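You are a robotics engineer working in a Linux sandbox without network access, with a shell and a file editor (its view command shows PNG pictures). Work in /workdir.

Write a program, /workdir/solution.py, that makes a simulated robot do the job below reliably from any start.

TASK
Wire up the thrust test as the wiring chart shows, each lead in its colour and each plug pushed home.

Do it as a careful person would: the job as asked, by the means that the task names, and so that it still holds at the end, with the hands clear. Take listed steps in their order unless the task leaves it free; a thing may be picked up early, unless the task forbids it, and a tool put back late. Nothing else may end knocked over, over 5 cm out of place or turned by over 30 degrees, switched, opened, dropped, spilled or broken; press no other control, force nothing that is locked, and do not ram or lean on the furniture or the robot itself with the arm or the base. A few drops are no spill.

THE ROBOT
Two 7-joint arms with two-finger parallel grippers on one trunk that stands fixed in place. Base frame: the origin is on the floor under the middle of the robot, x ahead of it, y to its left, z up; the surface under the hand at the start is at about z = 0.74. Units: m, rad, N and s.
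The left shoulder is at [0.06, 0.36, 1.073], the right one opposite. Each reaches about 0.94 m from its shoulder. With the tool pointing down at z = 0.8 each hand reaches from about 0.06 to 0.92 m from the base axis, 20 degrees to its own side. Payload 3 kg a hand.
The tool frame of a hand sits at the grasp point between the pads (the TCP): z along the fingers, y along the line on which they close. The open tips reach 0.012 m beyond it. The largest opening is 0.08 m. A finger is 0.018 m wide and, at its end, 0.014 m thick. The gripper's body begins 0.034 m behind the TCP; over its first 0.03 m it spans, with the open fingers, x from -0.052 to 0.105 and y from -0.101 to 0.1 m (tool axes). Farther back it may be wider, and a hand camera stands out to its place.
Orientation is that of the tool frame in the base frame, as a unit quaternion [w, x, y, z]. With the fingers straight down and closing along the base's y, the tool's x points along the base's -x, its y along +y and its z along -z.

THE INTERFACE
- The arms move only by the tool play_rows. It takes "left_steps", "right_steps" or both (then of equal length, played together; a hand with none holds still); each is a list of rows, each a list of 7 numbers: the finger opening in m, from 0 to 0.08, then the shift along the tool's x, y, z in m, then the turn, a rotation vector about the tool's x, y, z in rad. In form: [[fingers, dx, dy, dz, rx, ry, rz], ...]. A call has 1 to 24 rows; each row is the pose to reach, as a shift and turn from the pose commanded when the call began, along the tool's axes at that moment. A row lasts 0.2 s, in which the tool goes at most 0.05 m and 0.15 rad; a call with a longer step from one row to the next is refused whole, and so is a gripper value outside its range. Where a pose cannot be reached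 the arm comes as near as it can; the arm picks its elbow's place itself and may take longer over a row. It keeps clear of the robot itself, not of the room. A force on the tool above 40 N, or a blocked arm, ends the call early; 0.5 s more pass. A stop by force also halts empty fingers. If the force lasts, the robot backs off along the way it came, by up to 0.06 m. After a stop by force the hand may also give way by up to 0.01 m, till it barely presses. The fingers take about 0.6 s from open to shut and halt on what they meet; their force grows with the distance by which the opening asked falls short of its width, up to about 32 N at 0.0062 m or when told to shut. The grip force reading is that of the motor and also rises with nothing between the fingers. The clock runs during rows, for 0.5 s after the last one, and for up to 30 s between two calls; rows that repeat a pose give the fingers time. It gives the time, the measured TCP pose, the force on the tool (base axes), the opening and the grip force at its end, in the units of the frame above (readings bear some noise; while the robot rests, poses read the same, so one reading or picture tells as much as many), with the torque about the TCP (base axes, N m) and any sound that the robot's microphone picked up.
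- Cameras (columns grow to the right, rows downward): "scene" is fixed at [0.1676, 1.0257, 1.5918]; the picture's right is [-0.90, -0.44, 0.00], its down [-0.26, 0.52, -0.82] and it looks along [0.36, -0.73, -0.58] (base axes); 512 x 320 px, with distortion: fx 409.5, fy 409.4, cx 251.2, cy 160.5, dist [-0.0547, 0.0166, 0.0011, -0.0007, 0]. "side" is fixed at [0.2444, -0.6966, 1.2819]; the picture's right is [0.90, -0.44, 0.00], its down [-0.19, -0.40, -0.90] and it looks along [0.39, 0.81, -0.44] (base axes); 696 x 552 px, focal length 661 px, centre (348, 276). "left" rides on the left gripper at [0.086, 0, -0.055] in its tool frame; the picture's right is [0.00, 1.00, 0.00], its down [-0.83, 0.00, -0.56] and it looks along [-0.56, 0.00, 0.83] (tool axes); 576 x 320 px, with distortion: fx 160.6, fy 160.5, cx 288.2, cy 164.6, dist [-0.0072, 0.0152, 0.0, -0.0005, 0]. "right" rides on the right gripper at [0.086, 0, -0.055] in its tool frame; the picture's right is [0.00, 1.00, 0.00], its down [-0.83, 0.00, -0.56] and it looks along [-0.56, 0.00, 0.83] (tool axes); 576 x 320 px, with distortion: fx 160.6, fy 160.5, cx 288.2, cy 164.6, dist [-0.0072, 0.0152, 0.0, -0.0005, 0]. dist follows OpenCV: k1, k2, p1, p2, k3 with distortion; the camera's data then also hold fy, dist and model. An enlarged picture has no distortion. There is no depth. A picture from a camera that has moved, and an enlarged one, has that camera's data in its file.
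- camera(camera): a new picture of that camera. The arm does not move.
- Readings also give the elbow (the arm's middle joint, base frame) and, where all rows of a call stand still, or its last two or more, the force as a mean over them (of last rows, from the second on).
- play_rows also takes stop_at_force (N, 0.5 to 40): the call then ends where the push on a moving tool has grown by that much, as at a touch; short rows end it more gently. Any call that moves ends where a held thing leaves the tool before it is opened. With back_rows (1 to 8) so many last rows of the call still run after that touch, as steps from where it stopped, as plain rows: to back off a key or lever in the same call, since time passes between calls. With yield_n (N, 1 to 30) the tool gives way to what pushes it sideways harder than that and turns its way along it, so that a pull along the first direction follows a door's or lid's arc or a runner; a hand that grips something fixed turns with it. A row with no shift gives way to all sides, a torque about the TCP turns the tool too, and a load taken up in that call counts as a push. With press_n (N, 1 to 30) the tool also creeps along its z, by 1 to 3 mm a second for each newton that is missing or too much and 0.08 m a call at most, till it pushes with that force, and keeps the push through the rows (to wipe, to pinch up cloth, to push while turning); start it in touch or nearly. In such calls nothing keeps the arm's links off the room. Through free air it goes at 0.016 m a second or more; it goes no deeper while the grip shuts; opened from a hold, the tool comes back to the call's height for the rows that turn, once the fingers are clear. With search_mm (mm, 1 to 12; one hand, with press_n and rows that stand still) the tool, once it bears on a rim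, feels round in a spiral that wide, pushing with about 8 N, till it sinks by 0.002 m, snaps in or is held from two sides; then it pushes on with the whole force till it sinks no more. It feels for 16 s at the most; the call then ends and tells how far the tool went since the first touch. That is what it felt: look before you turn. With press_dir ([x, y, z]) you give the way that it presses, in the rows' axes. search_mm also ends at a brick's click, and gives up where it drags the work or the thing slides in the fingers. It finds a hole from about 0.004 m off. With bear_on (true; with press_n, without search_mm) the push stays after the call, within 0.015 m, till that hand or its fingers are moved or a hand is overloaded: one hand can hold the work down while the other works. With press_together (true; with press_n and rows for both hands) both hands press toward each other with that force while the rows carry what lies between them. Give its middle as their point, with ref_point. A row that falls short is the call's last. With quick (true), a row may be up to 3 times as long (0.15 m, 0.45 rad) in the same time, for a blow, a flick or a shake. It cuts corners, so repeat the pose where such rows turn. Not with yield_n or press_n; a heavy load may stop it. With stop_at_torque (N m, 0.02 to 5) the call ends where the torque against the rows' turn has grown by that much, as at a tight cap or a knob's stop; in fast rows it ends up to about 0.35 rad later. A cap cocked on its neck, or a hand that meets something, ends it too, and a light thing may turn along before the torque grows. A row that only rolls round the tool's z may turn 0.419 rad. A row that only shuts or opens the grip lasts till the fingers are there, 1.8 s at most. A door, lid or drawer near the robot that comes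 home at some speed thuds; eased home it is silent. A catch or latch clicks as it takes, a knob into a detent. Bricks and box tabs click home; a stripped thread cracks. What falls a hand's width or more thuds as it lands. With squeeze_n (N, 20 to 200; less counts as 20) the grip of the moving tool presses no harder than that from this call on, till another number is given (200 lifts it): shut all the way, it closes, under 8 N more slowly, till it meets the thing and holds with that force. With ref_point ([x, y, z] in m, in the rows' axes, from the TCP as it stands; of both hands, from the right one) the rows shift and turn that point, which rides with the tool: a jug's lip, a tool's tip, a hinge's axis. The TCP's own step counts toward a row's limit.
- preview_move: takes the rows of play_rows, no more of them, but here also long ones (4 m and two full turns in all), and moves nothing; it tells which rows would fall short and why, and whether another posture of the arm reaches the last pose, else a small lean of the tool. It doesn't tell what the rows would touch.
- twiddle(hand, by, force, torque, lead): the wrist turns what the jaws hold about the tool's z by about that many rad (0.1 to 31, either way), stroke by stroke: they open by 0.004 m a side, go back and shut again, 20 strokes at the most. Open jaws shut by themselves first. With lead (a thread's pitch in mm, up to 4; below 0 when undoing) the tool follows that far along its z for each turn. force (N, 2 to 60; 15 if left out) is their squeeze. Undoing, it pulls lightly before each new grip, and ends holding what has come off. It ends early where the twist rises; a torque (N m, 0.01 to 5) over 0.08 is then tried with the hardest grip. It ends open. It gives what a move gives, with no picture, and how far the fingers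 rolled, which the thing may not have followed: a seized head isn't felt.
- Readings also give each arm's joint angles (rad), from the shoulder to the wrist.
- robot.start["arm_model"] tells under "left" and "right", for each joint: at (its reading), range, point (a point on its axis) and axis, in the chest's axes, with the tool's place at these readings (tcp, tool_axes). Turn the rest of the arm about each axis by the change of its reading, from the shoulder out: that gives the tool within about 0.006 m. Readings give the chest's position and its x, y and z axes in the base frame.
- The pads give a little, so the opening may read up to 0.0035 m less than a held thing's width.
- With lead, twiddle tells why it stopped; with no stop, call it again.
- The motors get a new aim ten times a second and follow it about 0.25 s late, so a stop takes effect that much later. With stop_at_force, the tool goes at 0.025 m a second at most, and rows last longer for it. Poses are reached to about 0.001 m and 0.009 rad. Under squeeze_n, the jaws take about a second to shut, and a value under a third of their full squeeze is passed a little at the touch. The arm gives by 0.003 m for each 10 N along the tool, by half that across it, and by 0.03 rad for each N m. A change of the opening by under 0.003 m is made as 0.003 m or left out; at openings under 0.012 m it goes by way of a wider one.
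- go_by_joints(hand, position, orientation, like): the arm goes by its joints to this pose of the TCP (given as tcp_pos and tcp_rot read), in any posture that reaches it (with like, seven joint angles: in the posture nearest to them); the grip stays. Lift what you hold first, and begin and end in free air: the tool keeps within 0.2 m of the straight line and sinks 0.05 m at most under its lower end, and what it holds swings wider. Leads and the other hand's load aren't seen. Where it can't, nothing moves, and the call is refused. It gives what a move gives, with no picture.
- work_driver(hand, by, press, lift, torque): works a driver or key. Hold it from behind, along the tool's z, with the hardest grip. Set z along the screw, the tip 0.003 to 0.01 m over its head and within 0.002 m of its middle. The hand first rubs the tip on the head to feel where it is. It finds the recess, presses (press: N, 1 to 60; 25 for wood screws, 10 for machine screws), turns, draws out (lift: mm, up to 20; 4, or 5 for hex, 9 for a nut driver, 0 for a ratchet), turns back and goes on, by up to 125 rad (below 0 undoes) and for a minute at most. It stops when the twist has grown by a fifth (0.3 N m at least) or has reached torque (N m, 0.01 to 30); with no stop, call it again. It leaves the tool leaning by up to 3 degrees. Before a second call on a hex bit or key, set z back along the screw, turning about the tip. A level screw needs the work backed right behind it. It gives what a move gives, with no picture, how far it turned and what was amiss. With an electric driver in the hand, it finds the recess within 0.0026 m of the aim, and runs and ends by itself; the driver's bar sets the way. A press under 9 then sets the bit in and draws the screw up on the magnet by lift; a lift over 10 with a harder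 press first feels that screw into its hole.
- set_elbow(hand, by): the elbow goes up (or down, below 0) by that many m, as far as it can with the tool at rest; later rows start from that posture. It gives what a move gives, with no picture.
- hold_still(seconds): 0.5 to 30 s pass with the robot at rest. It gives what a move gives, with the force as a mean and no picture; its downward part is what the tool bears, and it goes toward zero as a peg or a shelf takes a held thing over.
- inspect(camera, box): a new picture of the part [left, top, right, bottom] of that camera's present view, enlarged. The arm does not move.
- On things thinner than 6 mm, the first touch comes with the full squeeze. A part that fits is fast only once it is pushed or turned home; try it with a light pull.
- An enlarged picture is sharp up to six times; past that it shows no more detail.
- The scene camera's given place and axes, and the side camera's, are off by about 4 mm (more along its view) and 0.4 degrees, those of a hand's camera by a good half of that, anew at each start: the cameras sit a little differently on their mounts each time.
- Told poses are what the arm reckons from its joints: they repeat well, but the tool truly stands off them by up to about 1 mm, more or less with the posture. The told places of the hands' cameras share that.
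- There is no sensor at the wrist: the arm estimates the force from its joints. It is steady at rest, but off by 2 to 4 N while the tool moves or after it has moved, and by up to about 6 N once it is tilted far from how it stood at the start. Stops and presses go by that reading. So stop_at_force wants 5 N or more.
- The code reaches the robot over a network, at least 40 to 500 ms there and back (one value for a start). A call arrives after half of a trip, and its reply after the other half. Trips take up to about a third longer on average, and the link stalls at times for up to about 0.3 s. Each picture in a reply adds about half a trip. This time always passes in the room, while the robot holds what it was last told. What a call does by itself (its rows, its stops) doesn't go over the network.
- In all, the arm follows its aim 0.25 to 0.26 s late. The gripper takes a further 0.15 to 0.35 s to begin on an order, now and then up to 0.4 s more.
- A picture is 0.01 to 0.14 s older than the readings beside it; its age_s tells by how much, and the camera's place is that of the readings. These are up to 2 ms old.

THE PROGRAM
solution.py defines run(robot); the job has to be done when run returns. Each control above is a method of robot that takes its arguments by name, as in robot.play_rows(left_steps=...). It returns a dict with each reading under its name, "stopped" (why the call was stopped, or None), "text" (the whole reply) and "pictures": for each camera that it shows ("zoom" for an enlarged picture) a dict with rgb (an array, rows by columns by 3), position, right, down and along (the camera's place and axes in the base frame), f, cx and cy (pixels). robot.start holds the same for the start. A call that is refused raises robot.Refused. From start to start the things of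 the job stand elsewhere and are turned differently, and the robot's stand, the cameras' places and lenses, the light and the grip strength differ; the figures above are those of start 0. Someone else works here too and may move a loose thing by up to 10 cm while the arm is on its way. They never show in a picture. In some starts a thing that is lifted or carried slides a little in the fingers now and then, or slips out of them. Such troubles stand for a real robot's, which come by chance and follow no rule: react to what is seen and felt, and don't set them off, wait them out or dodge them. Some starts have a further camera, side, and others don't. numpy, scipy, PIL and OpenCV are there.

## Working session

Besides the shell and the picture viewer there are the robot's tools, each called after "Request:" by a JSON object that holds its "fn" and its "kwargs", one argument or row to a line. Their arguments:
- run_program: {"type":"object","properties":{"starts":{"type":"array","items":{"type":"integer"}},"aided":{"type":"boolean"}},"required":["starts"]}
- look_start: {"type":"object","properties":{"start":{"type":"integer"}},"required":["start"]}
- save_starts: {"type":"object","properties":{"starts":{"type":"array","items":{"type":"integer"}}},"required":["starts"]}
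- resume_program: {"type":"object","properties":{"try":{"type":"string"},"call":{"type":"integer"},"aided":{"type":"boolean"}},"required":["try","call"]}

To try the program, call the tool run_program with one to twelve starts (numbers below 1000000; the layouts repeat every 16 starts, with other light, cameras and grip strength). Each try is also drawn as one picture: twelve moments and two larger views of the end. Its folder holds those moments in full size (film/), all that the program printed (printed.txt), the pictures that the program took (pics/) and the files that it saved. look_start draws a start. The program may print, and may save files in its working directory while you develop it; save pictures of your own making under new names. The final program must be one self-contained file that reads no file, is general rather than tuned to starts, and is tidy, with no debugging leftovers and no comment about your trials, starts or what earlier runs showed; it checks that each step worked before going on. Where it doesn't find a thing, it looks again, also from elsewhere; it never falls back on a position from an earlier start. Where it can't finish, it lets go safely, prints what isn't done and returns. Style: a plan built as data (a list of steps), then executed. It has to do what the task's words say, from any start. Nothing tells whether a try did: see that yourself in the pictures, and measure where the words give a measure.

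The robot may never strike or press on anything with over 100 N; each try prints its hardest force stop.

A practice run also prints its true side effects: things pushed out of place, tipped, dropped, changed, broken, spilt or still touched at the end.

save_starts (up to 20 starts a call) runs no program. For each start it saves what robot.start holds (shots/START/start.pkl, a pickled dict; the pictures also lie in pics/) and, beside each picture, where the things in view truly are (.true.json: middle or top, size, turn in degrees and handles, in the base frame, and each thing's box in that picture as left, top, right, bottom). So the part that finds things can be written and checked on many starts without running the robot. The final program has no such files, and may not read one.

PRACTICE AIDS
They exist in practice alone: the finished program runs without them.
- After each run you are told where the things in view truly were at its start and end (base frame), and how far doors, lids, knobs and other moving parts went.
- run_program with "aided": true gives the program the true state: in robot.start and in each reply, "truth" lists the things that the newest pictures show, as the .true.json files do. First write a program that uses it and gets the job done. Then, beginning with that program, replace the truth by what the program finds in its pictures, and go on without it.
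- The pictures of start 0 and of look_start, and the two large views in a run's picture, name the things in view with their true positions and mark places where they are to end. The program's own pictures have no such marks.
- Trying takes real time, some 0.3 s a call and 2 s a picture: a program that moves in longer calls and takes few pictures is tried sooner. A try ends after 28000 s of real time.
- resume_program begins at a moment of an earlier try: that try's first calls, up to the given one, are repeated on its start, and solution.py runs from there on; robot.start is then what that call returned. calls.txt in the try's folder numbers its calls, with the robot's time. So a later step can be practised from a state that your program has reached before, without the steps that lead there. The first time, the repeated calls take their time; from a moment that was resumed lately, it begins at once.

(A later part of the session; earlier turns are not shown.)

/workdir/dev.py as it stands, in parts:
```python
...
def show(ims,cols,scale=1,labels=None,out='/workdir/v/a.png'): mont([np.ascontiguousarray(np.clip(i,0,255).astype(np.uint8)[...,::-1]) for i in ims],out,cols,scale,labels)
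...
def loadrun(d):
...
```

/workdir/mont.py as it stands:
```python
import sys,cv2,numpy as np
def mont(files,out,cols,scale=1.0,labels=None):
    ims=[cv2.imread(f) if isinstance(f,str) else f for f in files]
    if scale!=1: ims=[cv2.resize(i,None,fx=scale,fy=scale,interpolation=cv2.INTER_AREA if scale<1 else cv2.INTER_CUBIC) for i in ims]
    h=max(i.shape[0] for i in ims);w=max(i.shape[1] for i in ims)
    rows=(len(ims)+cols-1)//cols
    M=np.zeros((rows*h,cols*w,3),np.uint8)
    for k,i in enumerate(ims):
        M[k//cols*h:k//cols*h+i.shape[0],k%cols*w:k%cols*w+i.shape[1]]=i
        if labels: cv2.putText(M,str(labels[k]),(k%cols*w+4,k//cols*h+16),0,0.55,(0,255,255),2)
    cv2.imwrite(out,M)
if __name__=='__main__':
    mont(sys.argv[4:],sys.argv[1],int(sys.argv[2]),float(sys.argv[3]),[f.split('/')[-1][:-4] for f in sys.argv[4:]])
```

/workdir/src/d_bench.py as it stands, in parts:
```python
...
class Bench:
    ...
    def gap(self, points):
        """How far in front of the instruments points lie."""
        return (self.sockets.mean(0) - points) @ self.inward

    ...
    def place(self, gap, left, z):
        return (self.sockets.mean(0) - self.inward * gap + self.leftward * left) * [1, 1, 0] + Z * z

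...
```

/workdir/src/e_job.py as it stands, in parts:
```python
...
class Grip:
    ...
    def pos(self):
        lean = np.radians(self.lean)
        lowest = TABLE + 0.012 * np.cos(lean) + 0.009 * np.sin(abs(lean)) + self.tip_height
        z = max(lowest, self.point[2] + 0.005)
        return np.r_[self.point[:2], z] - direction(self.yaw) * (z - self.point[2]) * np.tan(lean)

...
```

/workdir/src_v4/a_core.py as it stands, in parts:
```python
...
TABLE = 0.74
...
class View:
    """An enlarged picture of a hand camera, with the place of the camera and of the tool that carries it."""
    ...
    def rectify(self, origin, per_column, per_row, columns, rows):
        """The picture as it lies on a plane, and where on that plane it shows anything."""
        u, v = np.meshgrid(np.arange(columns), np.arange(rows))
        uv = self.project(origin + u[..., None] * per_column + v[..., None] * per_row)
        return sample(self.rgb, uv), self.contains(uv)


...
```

```bash
cd /workdir && sed -n 400,760p src/e_job.py
```

```text
        hand.opening = OPEN

    def lay_down(self, hand):
        """Lets go on the table; of a plug so wide that it has room to spring round."""
        hand.go((np.r_[hand.pos[:2], TABLE + 0.017], None), stop_at_force=6)
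        self.let_go(hand, 0.05 if self.held.on_plug else PLUG_OPENING)

    # ---- making room

    def pull_back(self, colour):
        """Draws a lead into its lane away from the instruments, where no plugged lead will hang over its plugs."""
        survey, ends = self.locate(colour)
        bench = self.bench
        way = STAGING_GAP - min((bench.gap(end.plug.shoulder) for end in ends), default=STAGING_GAP)
        if way < 0.03:
            return
        end = max(ends, key=lambda end: len(end.cable))
        indices = sorted(range(2, min(len(end.cable) - 2, 55)), key=lambda index: -bench.gap(end.cable[index]))
        for index in indices:
            for grip in end.grips(self.hands_for(end.cable[index])[0], index):
                if self.can_take(grip, survey, colour):
                    bend = end.cable[indices[0]]
                    aside = np.clip(self.lanes.get(colour, bench.left(bend)) - bench.left(bend), -0.07, 0.07)
                    print(f"{colour} pull back {way:.3f} aside {aside:.3f} at {index} of {len(end.cable)}, best {indices[0]}")  # dev
                    self.take(grip, colour)
                    lifted, shift = grip.pos + Z * 0.015, bench.leftward * aside - bench.inward * way
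                    self.carry(grip.hand, (lifted - bench.inward * 0.01, None),
                               (lifted + shift + bench.inward * way / 2, None), (lifted + shift, None))
                    self.lay_down(grip.hand)
                    self.last_seen[colour] = self.last_seen[colour] + shift
                    return

    def awkwardness(self, plug, socket, survey, clearance):
        """How badly a plug would lie there for being taken to its socket."""
        bench = self.bench
        gap, left = bench.gap(plug.middle), bench.left(plug.middle)
        free = survey.read(clearance, plug.behind(np.array([[0.0], [GRIP_BEHIND], [BODY]])), 0.03).min()
        cost = 25 * max(0.0, 0.042 - free) + 10 * max(0.0, 0.1 - gap) + 1.5 * max(0.0, gap - 0.17)
        cost += 0.15 * sum(np.linalg.norm(plug.middle - place) < 0.03 for place in self.laid_at[-3:])
        cost += 0.5 * abs(left - bench.left(bench.sockets[socket])) + 10 * max(0.0, abs(left) - 0.42)
        return cost + 0.002 * abs(wrap(heading(plug.axis) - bench.yaw))

    def strain(self, colour, grip, target):
        """How far a move takes a hold beyond what the cable from the lead's seated plug allows."""
        anchor, along = self.anchor(colour), grip.behind - BODY - SLEEVE
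        if anchor is None:
            return 0.0
        root = anchor.behind(BODY + SLEEVE)
        now, then = (np.linalg.norm(hold.point + direction(hold.forward) * min(along, 0.0) - root)
                     for hold in (grip, target))
        return max(0.0, then - max(now, self.lengths.get(colour, SHORTEST_CABLE) - max(along, 0.0) - 0.03))

    def moves_by_plug(self, grip, socket):
        """Ways to lift a plug and lay it down so that it springs back to point at the instruments.

        Gives (cost, the hold then, the plug then)."""
        bench = self.bench
        turn = wrap(bench.yaw - grip.forward)
        for gap in np.arange(0.1, 0.25, 0.02):
            for left in bench.left(bench.sockets[socket]) + np.arange(-0.2, 0.21, 0.02):
                plug = Plug(bench.place(gap, left, LYING), bench.inward)
                for cost, more in ((0.0, np.clip(0.55 * turn, -40, 40)), (0.3, 0.0)):
                    target = grip.moved(plug.behind(grip.behind), turn + more)
                    yield cost + 6 * abs(grip.behind - GRIP_BEHIND), target, plug

    @staticmethod
    def moves_by_cable(grip, end):
        """The same for towing it by its cable, so that it trails behind the hand."""
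        tail = (end.plug.middle - grip.point) * [1, 1, 0]
        length = np.linalg.norm(tail)
        for angle in range(-100, 101, 25):
            for way in (0.04, 0.065, 0.095, 0.13):
                turn = angle - 2 * np.degrees(np.arctan(np.tan(np.radians(angle) / 2) * np.exp(-way / length)))
                target = grip.moved(grip.point + direction(heading(-tail) + angle) * way, turn)
                axis = direction(heading(end.plug.axis) + turn)
                middle = target.point + direction(heading(tail) + turn) * length + Z * BODY_RADIUS
                yield 0.2 + way + 3 * grip.behind + 0.002 * abs(angle), target, Plug(middle + axis * BODY / 2, axis)

    def rearrange(self, survey, colour, end, socket):
        """Moves a plug that cannot be taken as it lies to a better place, by its body or by its cable."""
        hands, clearance = self.hands_for(end.plug.middle), end.clearance(survey, kind_of(colour))
        by_plug = [Grip.of_plug(hand, end.plug, turn, 0, behind) for hand in hands for turn in (0, 180)
                   for behind in (GRIP_BEHIND, 0.006, 0.027, -0.012) if end.seen]
        by_cable = [grip for index in range(3, min(len(end.cable) - 2, 56), 2)
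                    for grip in end.grips(hands[0], index, (0, -30, 30))]
        moves, places = [], {}
        for grip in by_plug + by_cable:
            clutter = grip.clutter(survey, kind_of(colour))
            if clutter < 120 and self.fits(grip):
                risk = 0.02 * clutter + 0.01 * abs(grip.skew) + 0.6 * self.misses(grip) + 0.05 * hands.index(grip.hand)
                ways = self.moves_by_plug(grip, socket) if grip.on_plug else self.moves_by_cable(grip, end)
                for cost, target, plug in ways:
                    place = (*plug.shoulder, *plug.axis)
                    if place not in places:
                        places[place] = self.awkwardness(plug, socket, survey, clearance)
                    total = risk + cost + places[place] + 30 * self.strain(colour, grip, target)
                    moves.append((total, grip, target, plug))
        costs = [move[0] for move in moves]
        for index in np.argsort(costs)[:600]:
            _, grip, target, plug = moves[index]
            if self.can_move(grip, target):
                print(f"   rearrange behind {grip.behind:.3f} clutter {grip.clutter(survey, kind_of(colour)):.0f} cost {costs[index]:.2f} by {(target.point - grip.point).round(3)} turn {target.yaw - grip.yaw:.0f} -> gap {self.bench.gap(plug.shoulder):.3f} left {self.bench.left(plug.shoulder):.3f} yaw {heading(plug.axis):.0f}")  # dev
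                grip, _ = self.take(grip, colour, end.plug)
                lift = Z * (0.05 if grip.on_plug else 0.016)
                self.last_seen[colour] = plug.middle
                self.laid_at.append(plug.middle)
                self.carry(grip.hand, (grip.pos + lift, None), (target.pos + lift, target.rot))
                return self.lay_down(grip.hand)
        raise Setback(f"the {colour} lead cannot be taken anywhere")

    # ---- plugging in

    def look_at_hold(self, hand, colour, socket, expected):
        """Brings the held plug before its socket and sees, against the table, where it sits between the fingers."""
        bench = self.bench
        left = bench.left(0.6 * bench.sockets[socket] + 0.4 * bench.sockets[list(self.chart[colour])].mean(0))
        pos = bench.place(0.16, left, TABLE + 0.072)
        lifted = hand.pos + Z * 0.014
        free = lifted - bench.inward * max(0.0, CLEAR_GAP - bench.gap(lifted))
        way = [(lifted, None), (free, None), (np.r_[free[:2], CARRY_HEIGHT], None),
               (np.r_[pos[:2], CARRY_HEIGHT], attitude(bench.yaw, 10)), (pos, attitude(bench.yaw, -5))]
        if not self.carry(hand, *way):
            raise Setback(f"the {colour} plug did not get to its socket")
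        self.last_seen[colour] = pos
        self.tag(("hold", colour, expected.shoulder, expected.axis))  # dev
        hold = fit_hold(self.sight(hand, hand.pos + hand.rot @ expected.middle, 3.5), kind_of(colour), expected)
        self.tag("")  # dev
        if hold is None or hand.width < 0.009:
            raise Setback(f"the {colour} plug does not show between the fingers")
        return hold

    def push(self, hand, socket, home, rot):
        """Pushes slowly, in stages that allow for the arm's give, until the plug has clicked and stands at its stop."""
        for beyond, force in ((0.003, 20), (0.0055, 28), (0.008, 37)):
            was_home = self.plugged[socket] == HOME
            hand.go((home + self.bench.inward * beyond, rot), step=0.001, stop_at_force=force)
            print(f"   push {(home - hand.told_pos) @ self.bench.inward * 1000:.1f}", hand.force.round(0), "snap" * hand.clicked, bool(hand.stopped))  # dev
            if not was_home and (hand.clicked or self.plugged[socket] == CLICKED):
                self.plugged[socket] = CLICKED if hand.stopped else HOME
            if was_home or self.plugged[socket] == HOME and hand.force @ self.bench.inward < -22:
                break
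        self.let_go(hand)

    def enter(self, hand, colour, socket, hold):
        """Puts the held plug's pin into its socket. Gives the hand's pose with the plug home; None if it missed."""
        bench = self.bench
        lean = np.degrees(np.arctan2(hold.axis[2], -hold.axis[0]))
        rot = attitude(bench.yaw, np.clip(lean, LEAST_LEAN, 34))
        home = self.aims[hand][socket] + bench.inward * PIN / 2 - rot @ hold.behind(-PIN / 2)
        fingers = bench.gap(hand_points(0.013)[-28:] @ rot.T + home).min()
        print(f"   lean {lean:.1f} hold {np.round(hold.shoulder * 1000, 1)} fingers {fingers * 1000:.1f}")  # dev
        if not 13 < lean < 39 or fingers < 0.002:
            raise Setback(f"the {colour} plug sits askew in the fingers")
        before = home - bench.inward * (PIN + 0.005)
        if not hand.go((before + Z * 0.025 - bench.inward * 0.02, rot), (before, rot), stop_at_force=8):
            raise Setback(f"the {colour} plug met something in front of its socket")
        hand.look(hand.pos + rot @ hold.middle, 4)  # dev
        hand.go((before, rot), (home, rot), step=0.002, stop_at_force=7)
        print(f"   touch {(home - hand.told_pos) @ bench.inward * 1000:.1f}", hand.force.round(0), "snap" * hand.clicked)  # dev
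        if (home - hand.told_pos) @ bench.inward > 0.011:
            hand.play([(hand.pos, hand.rot)] * 4, press_n=12, press_dir=(rot.T @ bench.inward).tolist(), search_mm=5)
            hand.pos, hand.rot = hand.told_pos, hand.told_rot
            print(f"   search {((home - hand.told_pos) * 1000).round(1)}", hand.force.round(0), "snap" * hand.clicked, bool(hand.stopped))  # dev
        short = (home - hand.pos) @ bench.inward
        if short < 0.0135 and np.linalg.norm(hand.pos + bench.inward * short - home) < 0.0045 and hand.width > 0.009:
            return hand.pos + bench.inward * short, rot
        hand.go((before - bench.inward * 0.015, rot), step=0.008)
        return None

    def carry_in(self, grip, colour, plug, socket):
        """Takes a plug to its socket and pushes it in; if it does not click, it is pushed once more from behind."""
        grip, plug = self.take(grip, colour, plug)
        hand = grip.hand
        along = unit(hand.rot.T @ direction(grip.yaw, plug.pitch) * [1, 0, 1])
        expected = Plug(hand.rot.T @ (grip.point - hand.pos) * [1, 0, 1] + along * GRIP_BEHIND, along)
        for _ in range(2):
            home = self.enter(hand, colour, socket, self.look_at_hold(hand, colour, socket, expected))
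            if home:
                self.plugged[socket], self.held = STARTED, None
                self.last_seen[colour] = self.bench.seated(socket).behind(0.1)
                self.push(hand, socket, *home)
                if self.plugged[socket] != HOME:
                    self.make_sure(socket)
                return
        raise Setback(f"the {colour} plug missed {SOCKETS[socket]}")

    def pairings(self, colour, ends):
        """Which loose end may go into which socket next without crossing the lead's legs, the shortest way first."""
        sockets = self.open_sockets(colour)
        if len(ends) < len(sockets):
            ways = np.linalg.norm(self.bench.sockets[sockets] - ends[0].plug.shoulder, axis=1)
            return [(ends[0], sockets[np.argmin(ways)])]
        outward = [sign * (self.bench.sockets[k] - end.plug.shoulder) @ self.bench.leftward
                   for sign, end, k in zip((1, -1), ends, sockets)]
        return [(ends[k], sockets[k]) for k in np.argsort(outward) if outward[k] >= min(-0.02, max(outward))]

    def draw_out(self, colour):
        """For a plug that shows nowhere on the table: looks whether it is in its socket, else tows it into the open."""
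        sockets = self.open_sockets(colour)
        for socket in sockets:
            self.plugged[socket] = STARTED
            self.make_sure(socket)
        if self.open_sockets(colour) == sockets:
            survey, end = self.follow(colour)
            self.rearrange(survey, colour, end, sockets[0])

    def advance(self, colour):
        """Does the next thing for a lead: plugs in an end, or lays it where it can be taken."""
        survey, ends = self.locate(colour)
        if not ends:
            return self.draw_out(colour)
        pairings = self.pairings(colour, ends)
        for end, socket in pairings:
            print(f"{colour} -> {socket}: gap {self.bench.gap(end.plug.shoulder):.3f} left {self.bench.left(end.plug.shoulder):.3f} yaw {heading(end.plug.axis):.0f} z {end.plug.middle[2]:.3f} clutter", Grip.of_plug(self.left, end.plug, 0, LEAN, GRIP_BEHIND).clutter(survey, kind_of(colour)))  # dev
            hands = sorted(self.hands, key=lambda hand: -hand.arm.sign * self.bench.sockets[socket, 1])
            grips = [Grip.of_plug(hand, end.plug, turn, lean, GRIP_BEHIND)
                     for turn, lean in ((0, LEAN), (-12, LEAN), (12, LEAN), (0, LEAST_LEAN))
                     for hand in hands if socket in self.aims[hand]]
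            grip = next((grip for grip in grips if self.can_take(grip, survey, colour)), None)
            if grip:
                self.carry_in(grip, colour, end.plug, socket)
                for other in ends:
                    if other is not end:
                        self.last_seen[colour] = 0.7 * other.plug.middle + 0.3 * self.bench.seated(socket).behind(0.1)
                return
        self.rearrange(survey, colour, *pairings[self.attempt % len(pairings)])

    def wire(self, colour):
        for _ in range(6):
            if self.open_sockets(colour):
                self.advance(colour)
        if self.open_sockets(colour):
            raise Setback(f"the {colour} lead is not plugged in yet")

    # ---- checking and finishing

    def stands_out(self, hand, colour, socket, aside):
        """How far the plug in a socket stands out of its place, seen from above; None if no plug shows there."""
        bench, plug = self.bench, Plug(self.aims[hand][socket], self.bench.inward)
        rot, sights = attitude(bench.yaw, 5), []
        for left in bench.left(plug.shoulder) + np.array([aside, -aside]):
            pos = bench.place(0.0, left, FREE_HEIGHT)
            if np.linalg.norm(pos - hand.pos) < 0.15:
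                hand.go((pos, rot))
            else:
                hand.travel(pos, rot)
            sights.append(self.sight(hand, plug.behind(BODY), 3))
        return fit_seat(sights, kind_of(colour), plug)

    def push_again(self, hand, colour, socket, out, by_sleeve):
        """Takes a plug that stands out by its body, or by its sleeve to push on its back."""
        bench = self.bench
        behind, up = (BODY + 0.014, 0.003) if by_sleeve else (GRIP_BEHIND + 0.003, 0.0)
        point = self.aims[hand][socket] - bench.inward * (out + behind) + Z * up
        grip, _ = self.take(Grip(hand, point, bench.yaw, bench.yaw, LEAST_LEAN, behind), colour)
        self.held = None
        self.push(hand, socket, grip.pos + bench.inward * (out + 0.002), grip.rot)

    def make_sure(self, socket):
        """Looks at the plug in a socket, and pushes it again until it has clicked and shows in its place."""
        colour = next(colour for colour in COLOURS if socket in self.chart[colour])
        hand = self.use(max((hand for hand in self.hands if socket in self.aims[hand]),
                            key=lambda hand: hand.arm.sign * self.bench.sockets[socket, 1]))
        pushes, shown = 0, False
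        for aside in np.roll([0.035, 0.015, 0.055, 0.025, 0.045], self.attempt):
            out = self.stands_out(hand, colour, socket, aside)
            if out is None:
                continue
            shown = True
            if out > 0.003:
                self.plugged[socket] = min(self.plugged[socket], CLICKED)
            elif self.plugged[socket] == HOME or out < 0.0015 and pushes > 2:
                self.plugged[socket] = HOME
                self.verified.add(socket)
                return
            if pushes < 4:
                self.push_again(hand, colour, socket, out, by_sleeve=(pushes + self.attempt) % 2 == 1)
                pushes += 1
        if not shown:
            del self.plugged[socket]

    def check(self, socket):
        """Looks at a plug that went in, unless it showed home and no lead was touched since."""
        if socket in self.plugged and socket not in self.verified:
            self.make_sure(socket)

    def recover(self):
        """After a setback: lays what a hand holds back where it was taken, and lifts the hands clear."""
        if self.held:
            hand, pos = self.held.hand, self.held.pos
            if hand.width > 0.0006:
                hand.go((np.r_[hand.pos[:2], max(hand.pos[2], TABLE + 0.07)], None),
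                        (np.r_[pos[:2], TABLE + 0.07], self.held.rot), stop_at_force=8)
                self.lay_down(hand)
        for hand in self.hands:
            self.let_go(hand)

    def clear(self):
        for hand in self.hands:
            self.park(hand)

    def left_undone(self):
        if not self.chart:
            return ["no lead is plugged in"]
        return [f"the {colour} plug is not home in {SOCKETS[k]}"
                for colour in COLOURS for k in self.chart[colour] if self.plugged.get(k) != HOME]
  # dev
    def tag(self, tag):  # dev
        self.left.robot.tag = tag  # dev


@dataclass
class Step:
    """A step of the job, how often it is tried, and whether the job ends if it fails."""
    action: object
    arguments: tuple = ()
    tries: int = 3
    vital: bool = False


# Grey goes first: once it is in, any light plug that still lies loose is white.
WIRING = [
    *[Step(Job.wire, (colour,), tries=6) for colour in ("grey", "white", "yellow", "blue", "black", "red", "green")],
    *[Step(Job.check, (socket,)) for socket in range(len(SOCKETS))],
]
PLAN = [
    *[Step(Job.calibrate, (side,), tries=5, vital=True) for side in ("right", "left")],
    Step(Job.find_instruments, tries=5, vital=True),
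    *[Step(Job.measure_sockets, (side,), tries=5, vital=True) for side in ("right", "left")],
    Step(Job.study_chart, tries=8, vital=True),
    Step(Job.find_leads, tries=5, vital=True),
    *[Step(Job.pull_back, (colour,)) for colour in ("grey", "blue", "white", "yellow", "red", "green", "black")],
    *WIRING * 3,
]


def carry_out(job, step, refused):
    """Tries a step until it works or its tries are used up."""
    for job.attempt in range(step.tries):
        try:
            step.action(job, *step.arguments)
            return True
        except (Setback, ValueError, refused) as setback:
            print(f"Setback: {setback}.")
            job.recover()
    return False


def run(robot):
    job = Job(robot)
    for step in PLAN:
        if not carry_out(job, step, robot.Refused) and step.vital:
            break
    job.clear()
    undone = job.left_undone()
    print("Not done: " + "; ".join(undone) + "." if undone else "All plugs are home.")
```

View /workdir/v/a.png

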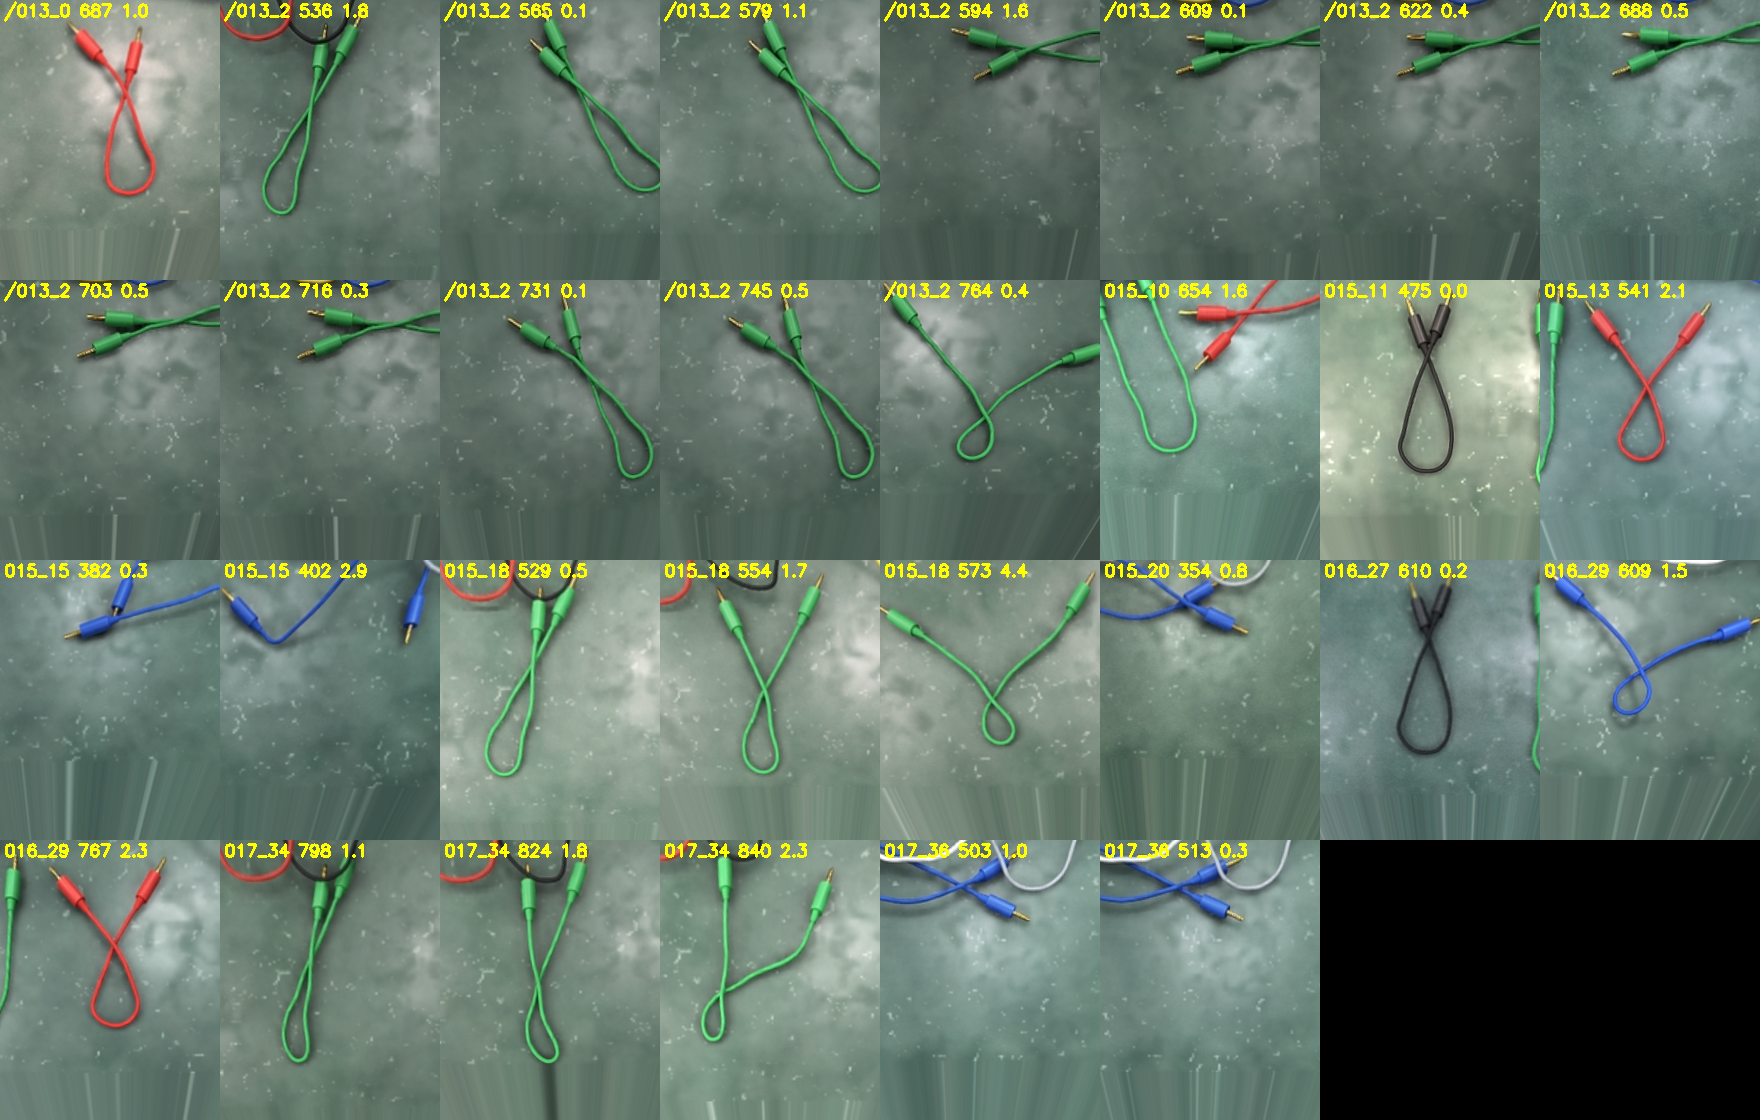

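```bash
cd /workdir && ls runs | tail -14; ls runs/018_start2004 runs/018_start2004/film; cat runs/018_start2004/printed.txt; ls runs/018_start2004/pics | wc -l; cat t37.py; cat devrun.py spy.py; cat exp6.py
```

```text
016_start28
016_start29
017_start24
017_start30
017_start31
017_start33
017_start34
017_start36
018_start2000
018_start2001
018_start2002
018_start2003
018_start2004
018_start2005
runs/018_start2004:
calls.txt
film
film.png
pics
printed.txt
solution.py

runs/018_start2004/film:
00_0s.png
01_51s.png
02_109s.png
03_176s.png
04_275s.png
05_428s.png
06_663s.png
07_822s.png
08_1016s.png
09_1256s.png
10_1630s.png
11_1962s.png
Setback: the blue lead cannot be taken anywhere.
Setback: the blue lead cannot be taken anywhere.
Setback: the blue lead cannot be taken anywhere.
Setback: the blue lead cannot be taken anywhere.
Setback: the hand met something on its way down to the blue lead.
Setback: the blue lead cannot be taken anywhere.
Setback: the blue lead cannot be taken anywhere.
Setback: the blue lead cannot be taken anywhere.
Setback: the blue lead cannot be taken anywhere.
Setback: the blue lead cannot be taken anywhere.
Setback: the blue lead cannot be taken anywhere.
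Setback: the blue lead cannot be taken anywhere.
Setback: the blue lead cannot be taken anywhere.
Setback: the blue lead cannot be taken anywhere.
Setback: the blue lead cannot be taken anywhere.
Setback: the blue lead cannot be taken anywhere.
Setback: the blue lead cannot be taken anywhere.
Setback: the blue lead cannot be taken anywhere.
Not done: the green plug is not home in controller V; the blue plug is not home in stand V.
690
# run, first call, last call, every nth: the program's own pictures
import sys,glob,cv2,re,json,numpy as np
from mont import mont
d='runs/'+sys.argv[1];a,b=int(sys.argv[2]),int(sys.argv[3]);step=int(sys.argv[4]) if len(sys.argv)>4 else 1
T={int(l.split()[0]):l.split()[1] for l in open(d+'/calls.txt')}
fs=sorted((int(re.search(r'(\d+)_zoom',f).group(1)),f) for f in glob.glob(d+'/pics/*_zoom.png'))
fs=[f for f in fs if a<=f[0]<=b][::step][:30]
mont([np.ascontiguousarray(cv2.imread(f)[::-1,::-1]) for n,f in fs],'v/a.png',5,0.66,['%d %ss'%(n,T.get(n)) for n,f in fs])
real_run=run
def run(robot):
    spy=Spy(robot);J=[]
    init=Job.__init__
    def init2(s,r): init(s,r);J.append(s)
    Job.__init__=init2
    import builtins
    p=builtins.print;lines=[]
    builtins.print=lambda *a,**k:lines.append('[%d %.0fs] '%(spy.n,spy.last['clock'])+' '.join(map(str,a)))
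    try: real_run(spy)
    except TimeoutError: print('dev limit reached')
    finally:
        builtins.print=p
        open('notes.txt','w').write('\n'.join(lines)+'\n')
        p(len(lines),'lines;',sum('Setback' in l for l in lines),'retries;',lines[-1] if lines else '')
        pickle.dump((spy.log,spy.calls,J[0].bench.__dict__ if J[0].bench else None),open('log.pkl','wb'))

# ---- development logging
import pickle,time
LIMIT=4500
class Spy:
    def __init__(s,r): s.r=r;s.start=r.start;s.Refused=r.Refused;s.truth=[];s.log=[];s.calls=[];s.tag='';s.last=r.start;s.n=0;s.fh=open('looks.pkl','wb')
    def __getattr__(s,n):
        f=getattr(s.r,n)
        def g(**k):
            if s.last['clock']>LIMIT: raise TimeoutError('dev limit')
            s.n+=1
            o=f(**k)
            if 'clock' in o: s.last=o
            import sys
            fr=sys._getframe(1);st=[]
            while fr and len(st)<8:
                st.append(fr.f_code.co_name);fr=fr.f_back
            if n=='inspect':
                s.truth=o.get('truth',[])
                pickle.dump(dict(n=s.n,tag=s.tag,stack=st,side=k['camera'],pic=o['pictures']['zoom'],truth=s.truth,width=s.last.get(k['camera']+'_grip_width')),s.fh);s.fh.flush()
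            else: s.calls.append(dict(n=s.n,name=n,stack=st,args=k,reply={a:b for a,b in o.items() if a not in('pictures','truth')}))
            return o
        return g

# ---- experiment: let plugs fall on their way, and hide some from the search
import random
_rng=random.Random(int(abs(hash(str(np.round(np.random.rand(),6))))%9999))
_enter=Job.enter;_count={}
def enter(self,hand,colour,socket,hold):
    _count[socket]=_count.get(socket,0)+1
    if _count[socket]==1 and _rng.random()<0.3:
        b=self.bench;rot=attitude(b.yaw,22)
        home=self.aims[hand][socket]+b.inward*PIN/2-rot@hold.behind(-PIN/2)
        before=home-b.inward*(PIN+_rng.choice([0.005,0.02,0.05]))
        hand.go((before+Z*0.025-b.inward*0.02,rot),(before,rot),stop_at_force=8)
        print('EXP drop',colour,socket)
        hand.set_fingers(0.03);hand.set_fingers(0.0)
        raise Setback('dropped on purpose')
    return _enter(self,hand,colour,socket,hold)
Job.enter=enter
_locate=Job.locate;_hid=set()
def locate(self,colour):
    if self.anchor(colour) and colour not in _hid and _rng.random()<0.2:
        _hid.add(colour);print('EXP hide',colour);return None,[]
    return _locate(self,colour)
Job.locate=locate
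```

```bash
cd /workdir && python3 t37.py 018_start2004 60 900 9 && cp v/a.png v/b.png; sed -n 1,3p runs/018_start2004/calls.txt; wc -l runs/018_start2004/calls.txt
```

```text
1 1.7 s go_by_joints
2 2.7 s go_by_joints
3 2.7 s inspect
1205 runs/018_start2004/calls.txt
```

View /workdir/v/b.png

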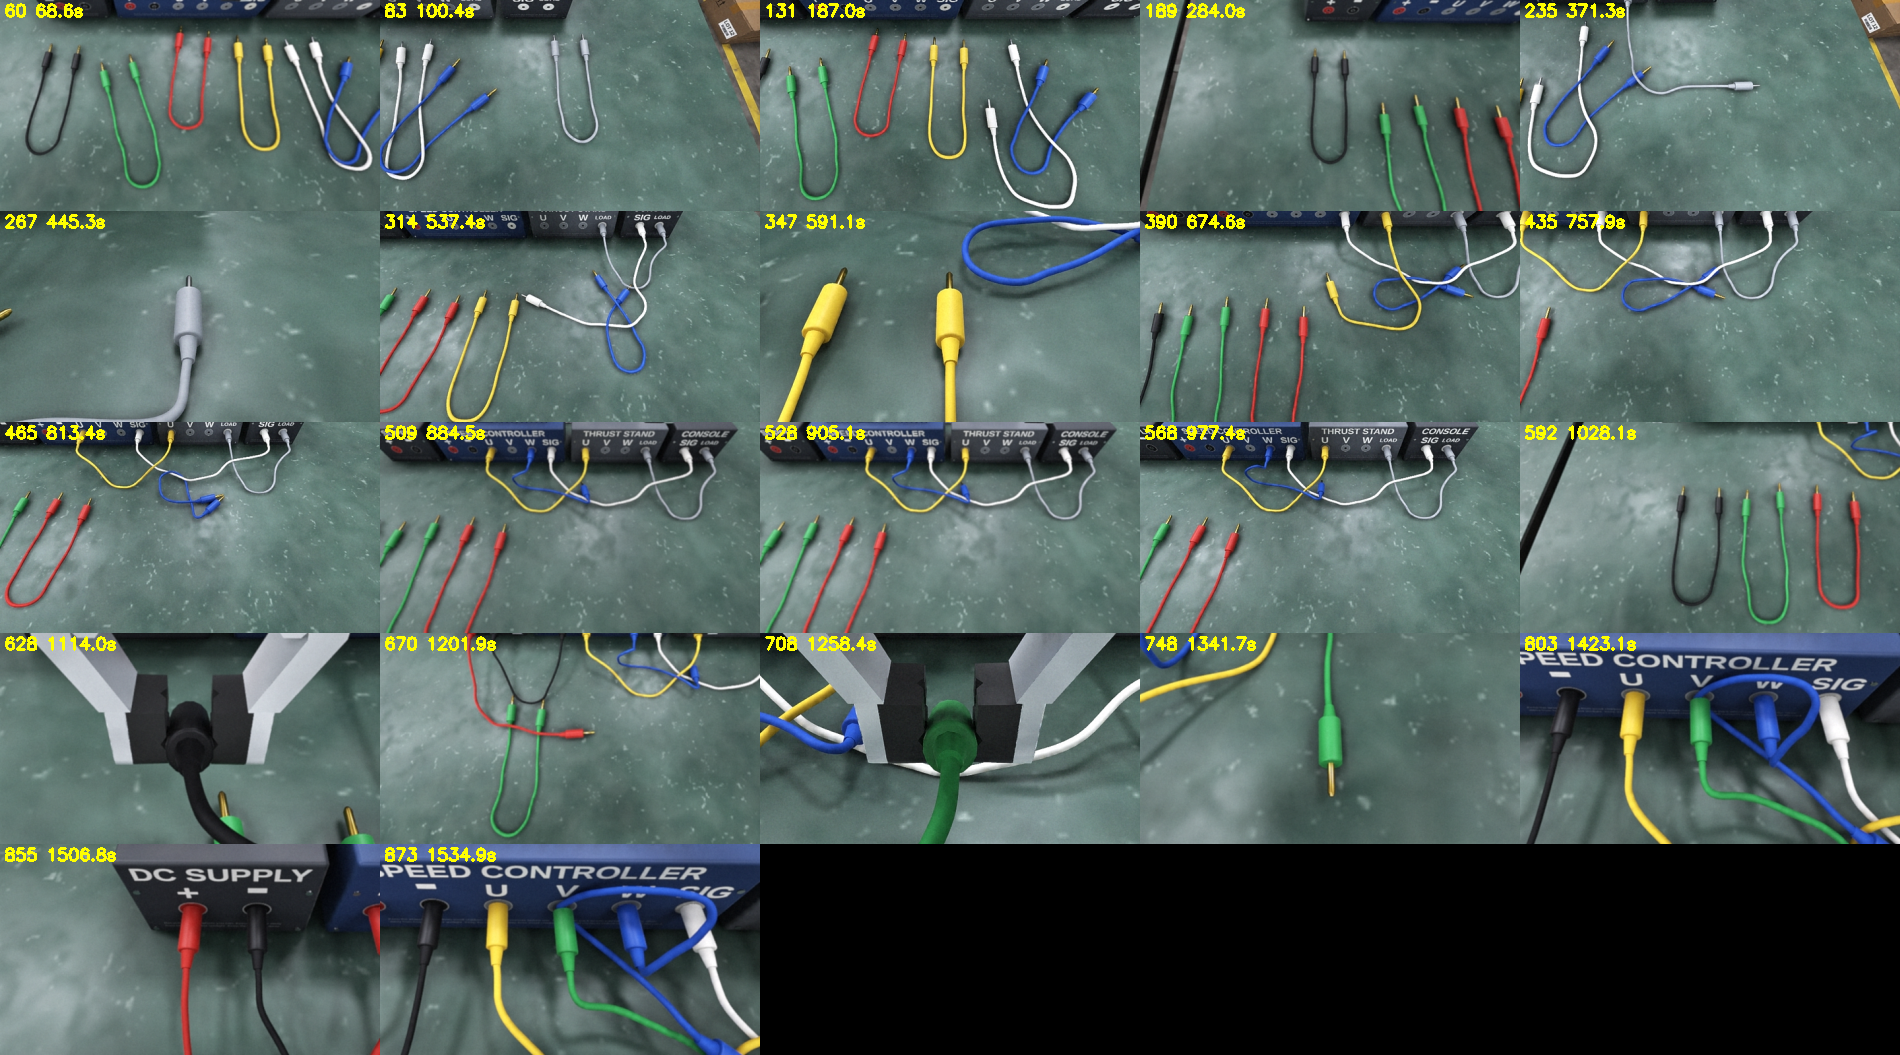

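```bash
cd /workdir && cat t38.py; cat replay.py; cat t39.py; ls runs | grep -E "^01[3-7]" | tr '\n' ' '; du -sh runs; df -h . | tail -1
```

```text
# top view mosaics of the table from the first four surveys of each layout
from dev import *
runs={0:'013_start0',1:'017_start33',2:'017_start34',3:'016_start19',4:'017_start36',5:'015_start5',6:'016_start22',7:'013_start7',8:'017_start24',9:'016_start25',10:'016_start26',11:'016_start27',12:'016_start28',13:'016_start29',14:'017_start30',15:'017_start31'}
ims=[];lab=[]
for k,d in runs.items():
    log,calls,B,sight=loadrun('runs/'+d)
    L=[l for l in log if 'survey' in l['stack']][:12]
    out=np.zeros((400,900,3));best=np.full((400,900),9.)
    o=B.place(-0.0,0.5,TABLE+0.003);u,v=np.meshgrid(np.arange(900),np.arange(400));P=o-B.leftward*u[...,None]*0.00111-B.inward*v[...,None]*0.00111
    for l in L:
        V=View(l['pic'],np.zeros(3));rgb,ok=V.rectify(o,-B.leftward*0.00111,-B.inward*0.00111,900,400)
        dist=np.abs((P-V.pos)@B.leftward)+(~ok)*9+0.05*(V.pos[2]>0 and abs(B.gap(V.pos)-0.314)>0.02)
        m=dist<best;out[m]=rgb[m];best[m]=dist[m]
    ims.append(out);lab.append(str(k))
show(ims,3,0.7,lab)
from dev import *
class R:
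    start=pickle.load(open('/workdir/shots/0/start.pkl','rb'));Refused=KeyError
def job_at(d,n,plugged):
    log,calls,B,sight=loadrun('runs/'+d)
    L=[l for l in log if 'survey' in l['stack']]
    t=[L[i:i+3] for i in range(0,len(L)-2,3) if L[i+2]['n']<=n][-1]
    v=View(t[1]['pic'],np.zeros(3));c=v.pos-0.32*(Z-0.45*B.inward)
    S=Survey([sight(l) for l in t],c,(0.4,0.48))
    J=Job(R);J.bench=B
    J.chart=dict(red=(0,2),black=(1,3),yellow=(4,8),green=(5,10),blue=(6,9),white=(7,12),grey=(11,13))
    J.plugged={k:HOME for k in plugged};J.aims={h:{k:B.sockets[k] for k in range(14) if B.sockets[k][1]*h.arm.sign>-0.07} for h in J.hands}
    J.white_above={h:0.95 for h in J.hands}
    return J,S
# the middle picture of each survey in a run, between two calls
from dev import *
ims=[];lab=[]
for a in sys.argv[1:]:
    d,lo,hi=a.split(':')
    log=pickle.load(open('runs/'+d+'/log.pkl','rb'))[0]
    L=[l for l in log if 'survey' in l['stack']][1::3]
    for l in L:
        if int(lo)<=l['n']<=int(hi): ims.append(l['pic']['rgb'][::-1,::-1]);lab.append('%s %d'%(d[4:],l['n']))
show(ims[:35],5,0.66,lab)
013_start0 013_start1 013_start2 013_start4 013_start6 013_start7 013_start8 013_start9 014_start2 014_start7 015_start10 015_start11 015_start12 015_start13 015_start14 015_start15 015_start18 015_start20 015_start23 015_start24 015_start3 015_start5 016_start19 016_start22 016_start24 016_start25 016_start26 016_start27 016_start28 016_start29 017_start24 017_start30 017_start31 017_start33 017_start34 017_start36 9.0G	runs
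/dev/vda        252G   11G   71G  13% /
```

```bash
cd /workdir && cat dev.py | head -60; cat > t42.py <<'E'
# top view mosaics (given layouts), large
from dev import *
runs={0:'013_start0',1:'017_start33',2:'017_start34',3:'016_start19',4:'017_start36',5:'015_start5',6:'016_start22',7:'013_start7',8:'017_start24',9:'016_start25',10:'016_start26',11:'016_start27',12:'016_start28',13:'016_start29',14:'017_start30',15:'017_start31'}
ims=[];lab=[]
for k in map(int,sys.argv[1:]):
    d=runs[k]
    log,calls,B,sight=loadrun('runs/'+d)
    L=[l for l in log if 'survey' in l['stack']][:12]
    W,H,r=1000,380,0.00095
    out=np.zeros((H,W,3));best=np.full((H,W),9.)
    o=B.place(-0.0,0.475,TABLE+0.003);u,v=np.meshgrid(np.arange(W),np.arange(H));P=o-B.leftward*u[...,None]*r-B.inward*v[...,None]*r
    for l in L:
        V=View(l['pic'],np.zeros(3));rgb,ok=V.rectify(o,-B.leftward*r,-B.inward*r,W,H)
        dist=np.abs((P-V.pos)@B.leftward)+(~ok)*9+0.05*(V.pos[2]>0 and abs(B.gap(V.pos)-0.314)>0.02)
        m=dist<best;out[m]=rgb[m];best[m]=dist[m]
    ims.append(out);lab.append(str(k))
show(ims,2,1.0,lab)
E
python3 t42.py 0 1 2 4 5 6 10 12 13 15
```

```text
import glob,pickle,json,sys,time
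exec(''.join(open(f).read() for f in sorted(glob.glob('/workdir/src/[a-y]_*.py'))))
from mont import mont
np.set_printoptions(precision=4,suppress=True,linewidth=200)
def show(ims,cols,scale=1,labels=None,out='/workdir/v/a.png'): mont([np.ascontiguousarray(np.clip(i,0,255).astype(np.uint8)[...,::-1]) for i in ims],out,cols,scale,labels)
def loadview(png,err=np.zeros(3)):
    p=json.load(open(png[:-4]+'.json'));p['rgb']=cv2.imread(png)[...,::-1].copy();return View(p,err)
from types import SimpleNamespace as NS
DRAW=dict(red=(255,40,40),yellow=(255,230,0),green=(0,220,0),blue=(60,90,255),black=(150,60,200),pale=(255,255,255))
def loadrun(d):
    log,calls,extra=pickle.load(open(d+'/log.pkl','rb'));hands={}
    for l in log:
        if l['side'] not in hands and (l['tag']=='finger' or 'calibrate' in l['stack']):
            e=measure_mount(View(l['pic'],np.zeros(3)),l['width']);hands[l['side']]=(e,finger_white(View(l['pic'],e),l['width']))
    B=Bench(np.array(extra['sockets']),extra['yaw'])
    def sight(l):
        e,w=hands[l['side']];return Sight(View(l['pic'],e),NS(width=l['width'],white=w),B)
    return log,calls,B,sight
def mapimg(S,k=1.5):
    im=sum(S.maps[c][...,None]*np.array(DRAW[c]) for c in KINDS)+(~S.seen)[...,None]*40
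    return cv2.resize(np.clip(im,0,255).astype(np.uint8),None,fx=k,fy=k)
def drawlead(im,S,plugs,traces,k=1.5):
    q=lambda p:tuple(int(v) for v in (S.cells(p)+0.5)*k)
    for p in plugs: cv2.arrowedLine(im,q(p.behind(BODY)),q(p.behind(-PIN)),(0,255,255),1,tipLength=0.2)
    for t in traces:
        for p in t[::2]: cv2.circle(im,q(p),1 if p[2]<0.748 else 2,(0,0,0) if p[2]<0.748 else (255,128,0),-1)
def trueplugs(truth):
    return [(t['name'].split()[0],np.array(t['centre'])-direction(t['yaw']+90,90-t['tilt'])*(0.004 if t['size'][2]>0.054 else 0.002),t['yaw']+90,t['tilt']) for t in truth if t['name'].endswith('plug')]
```

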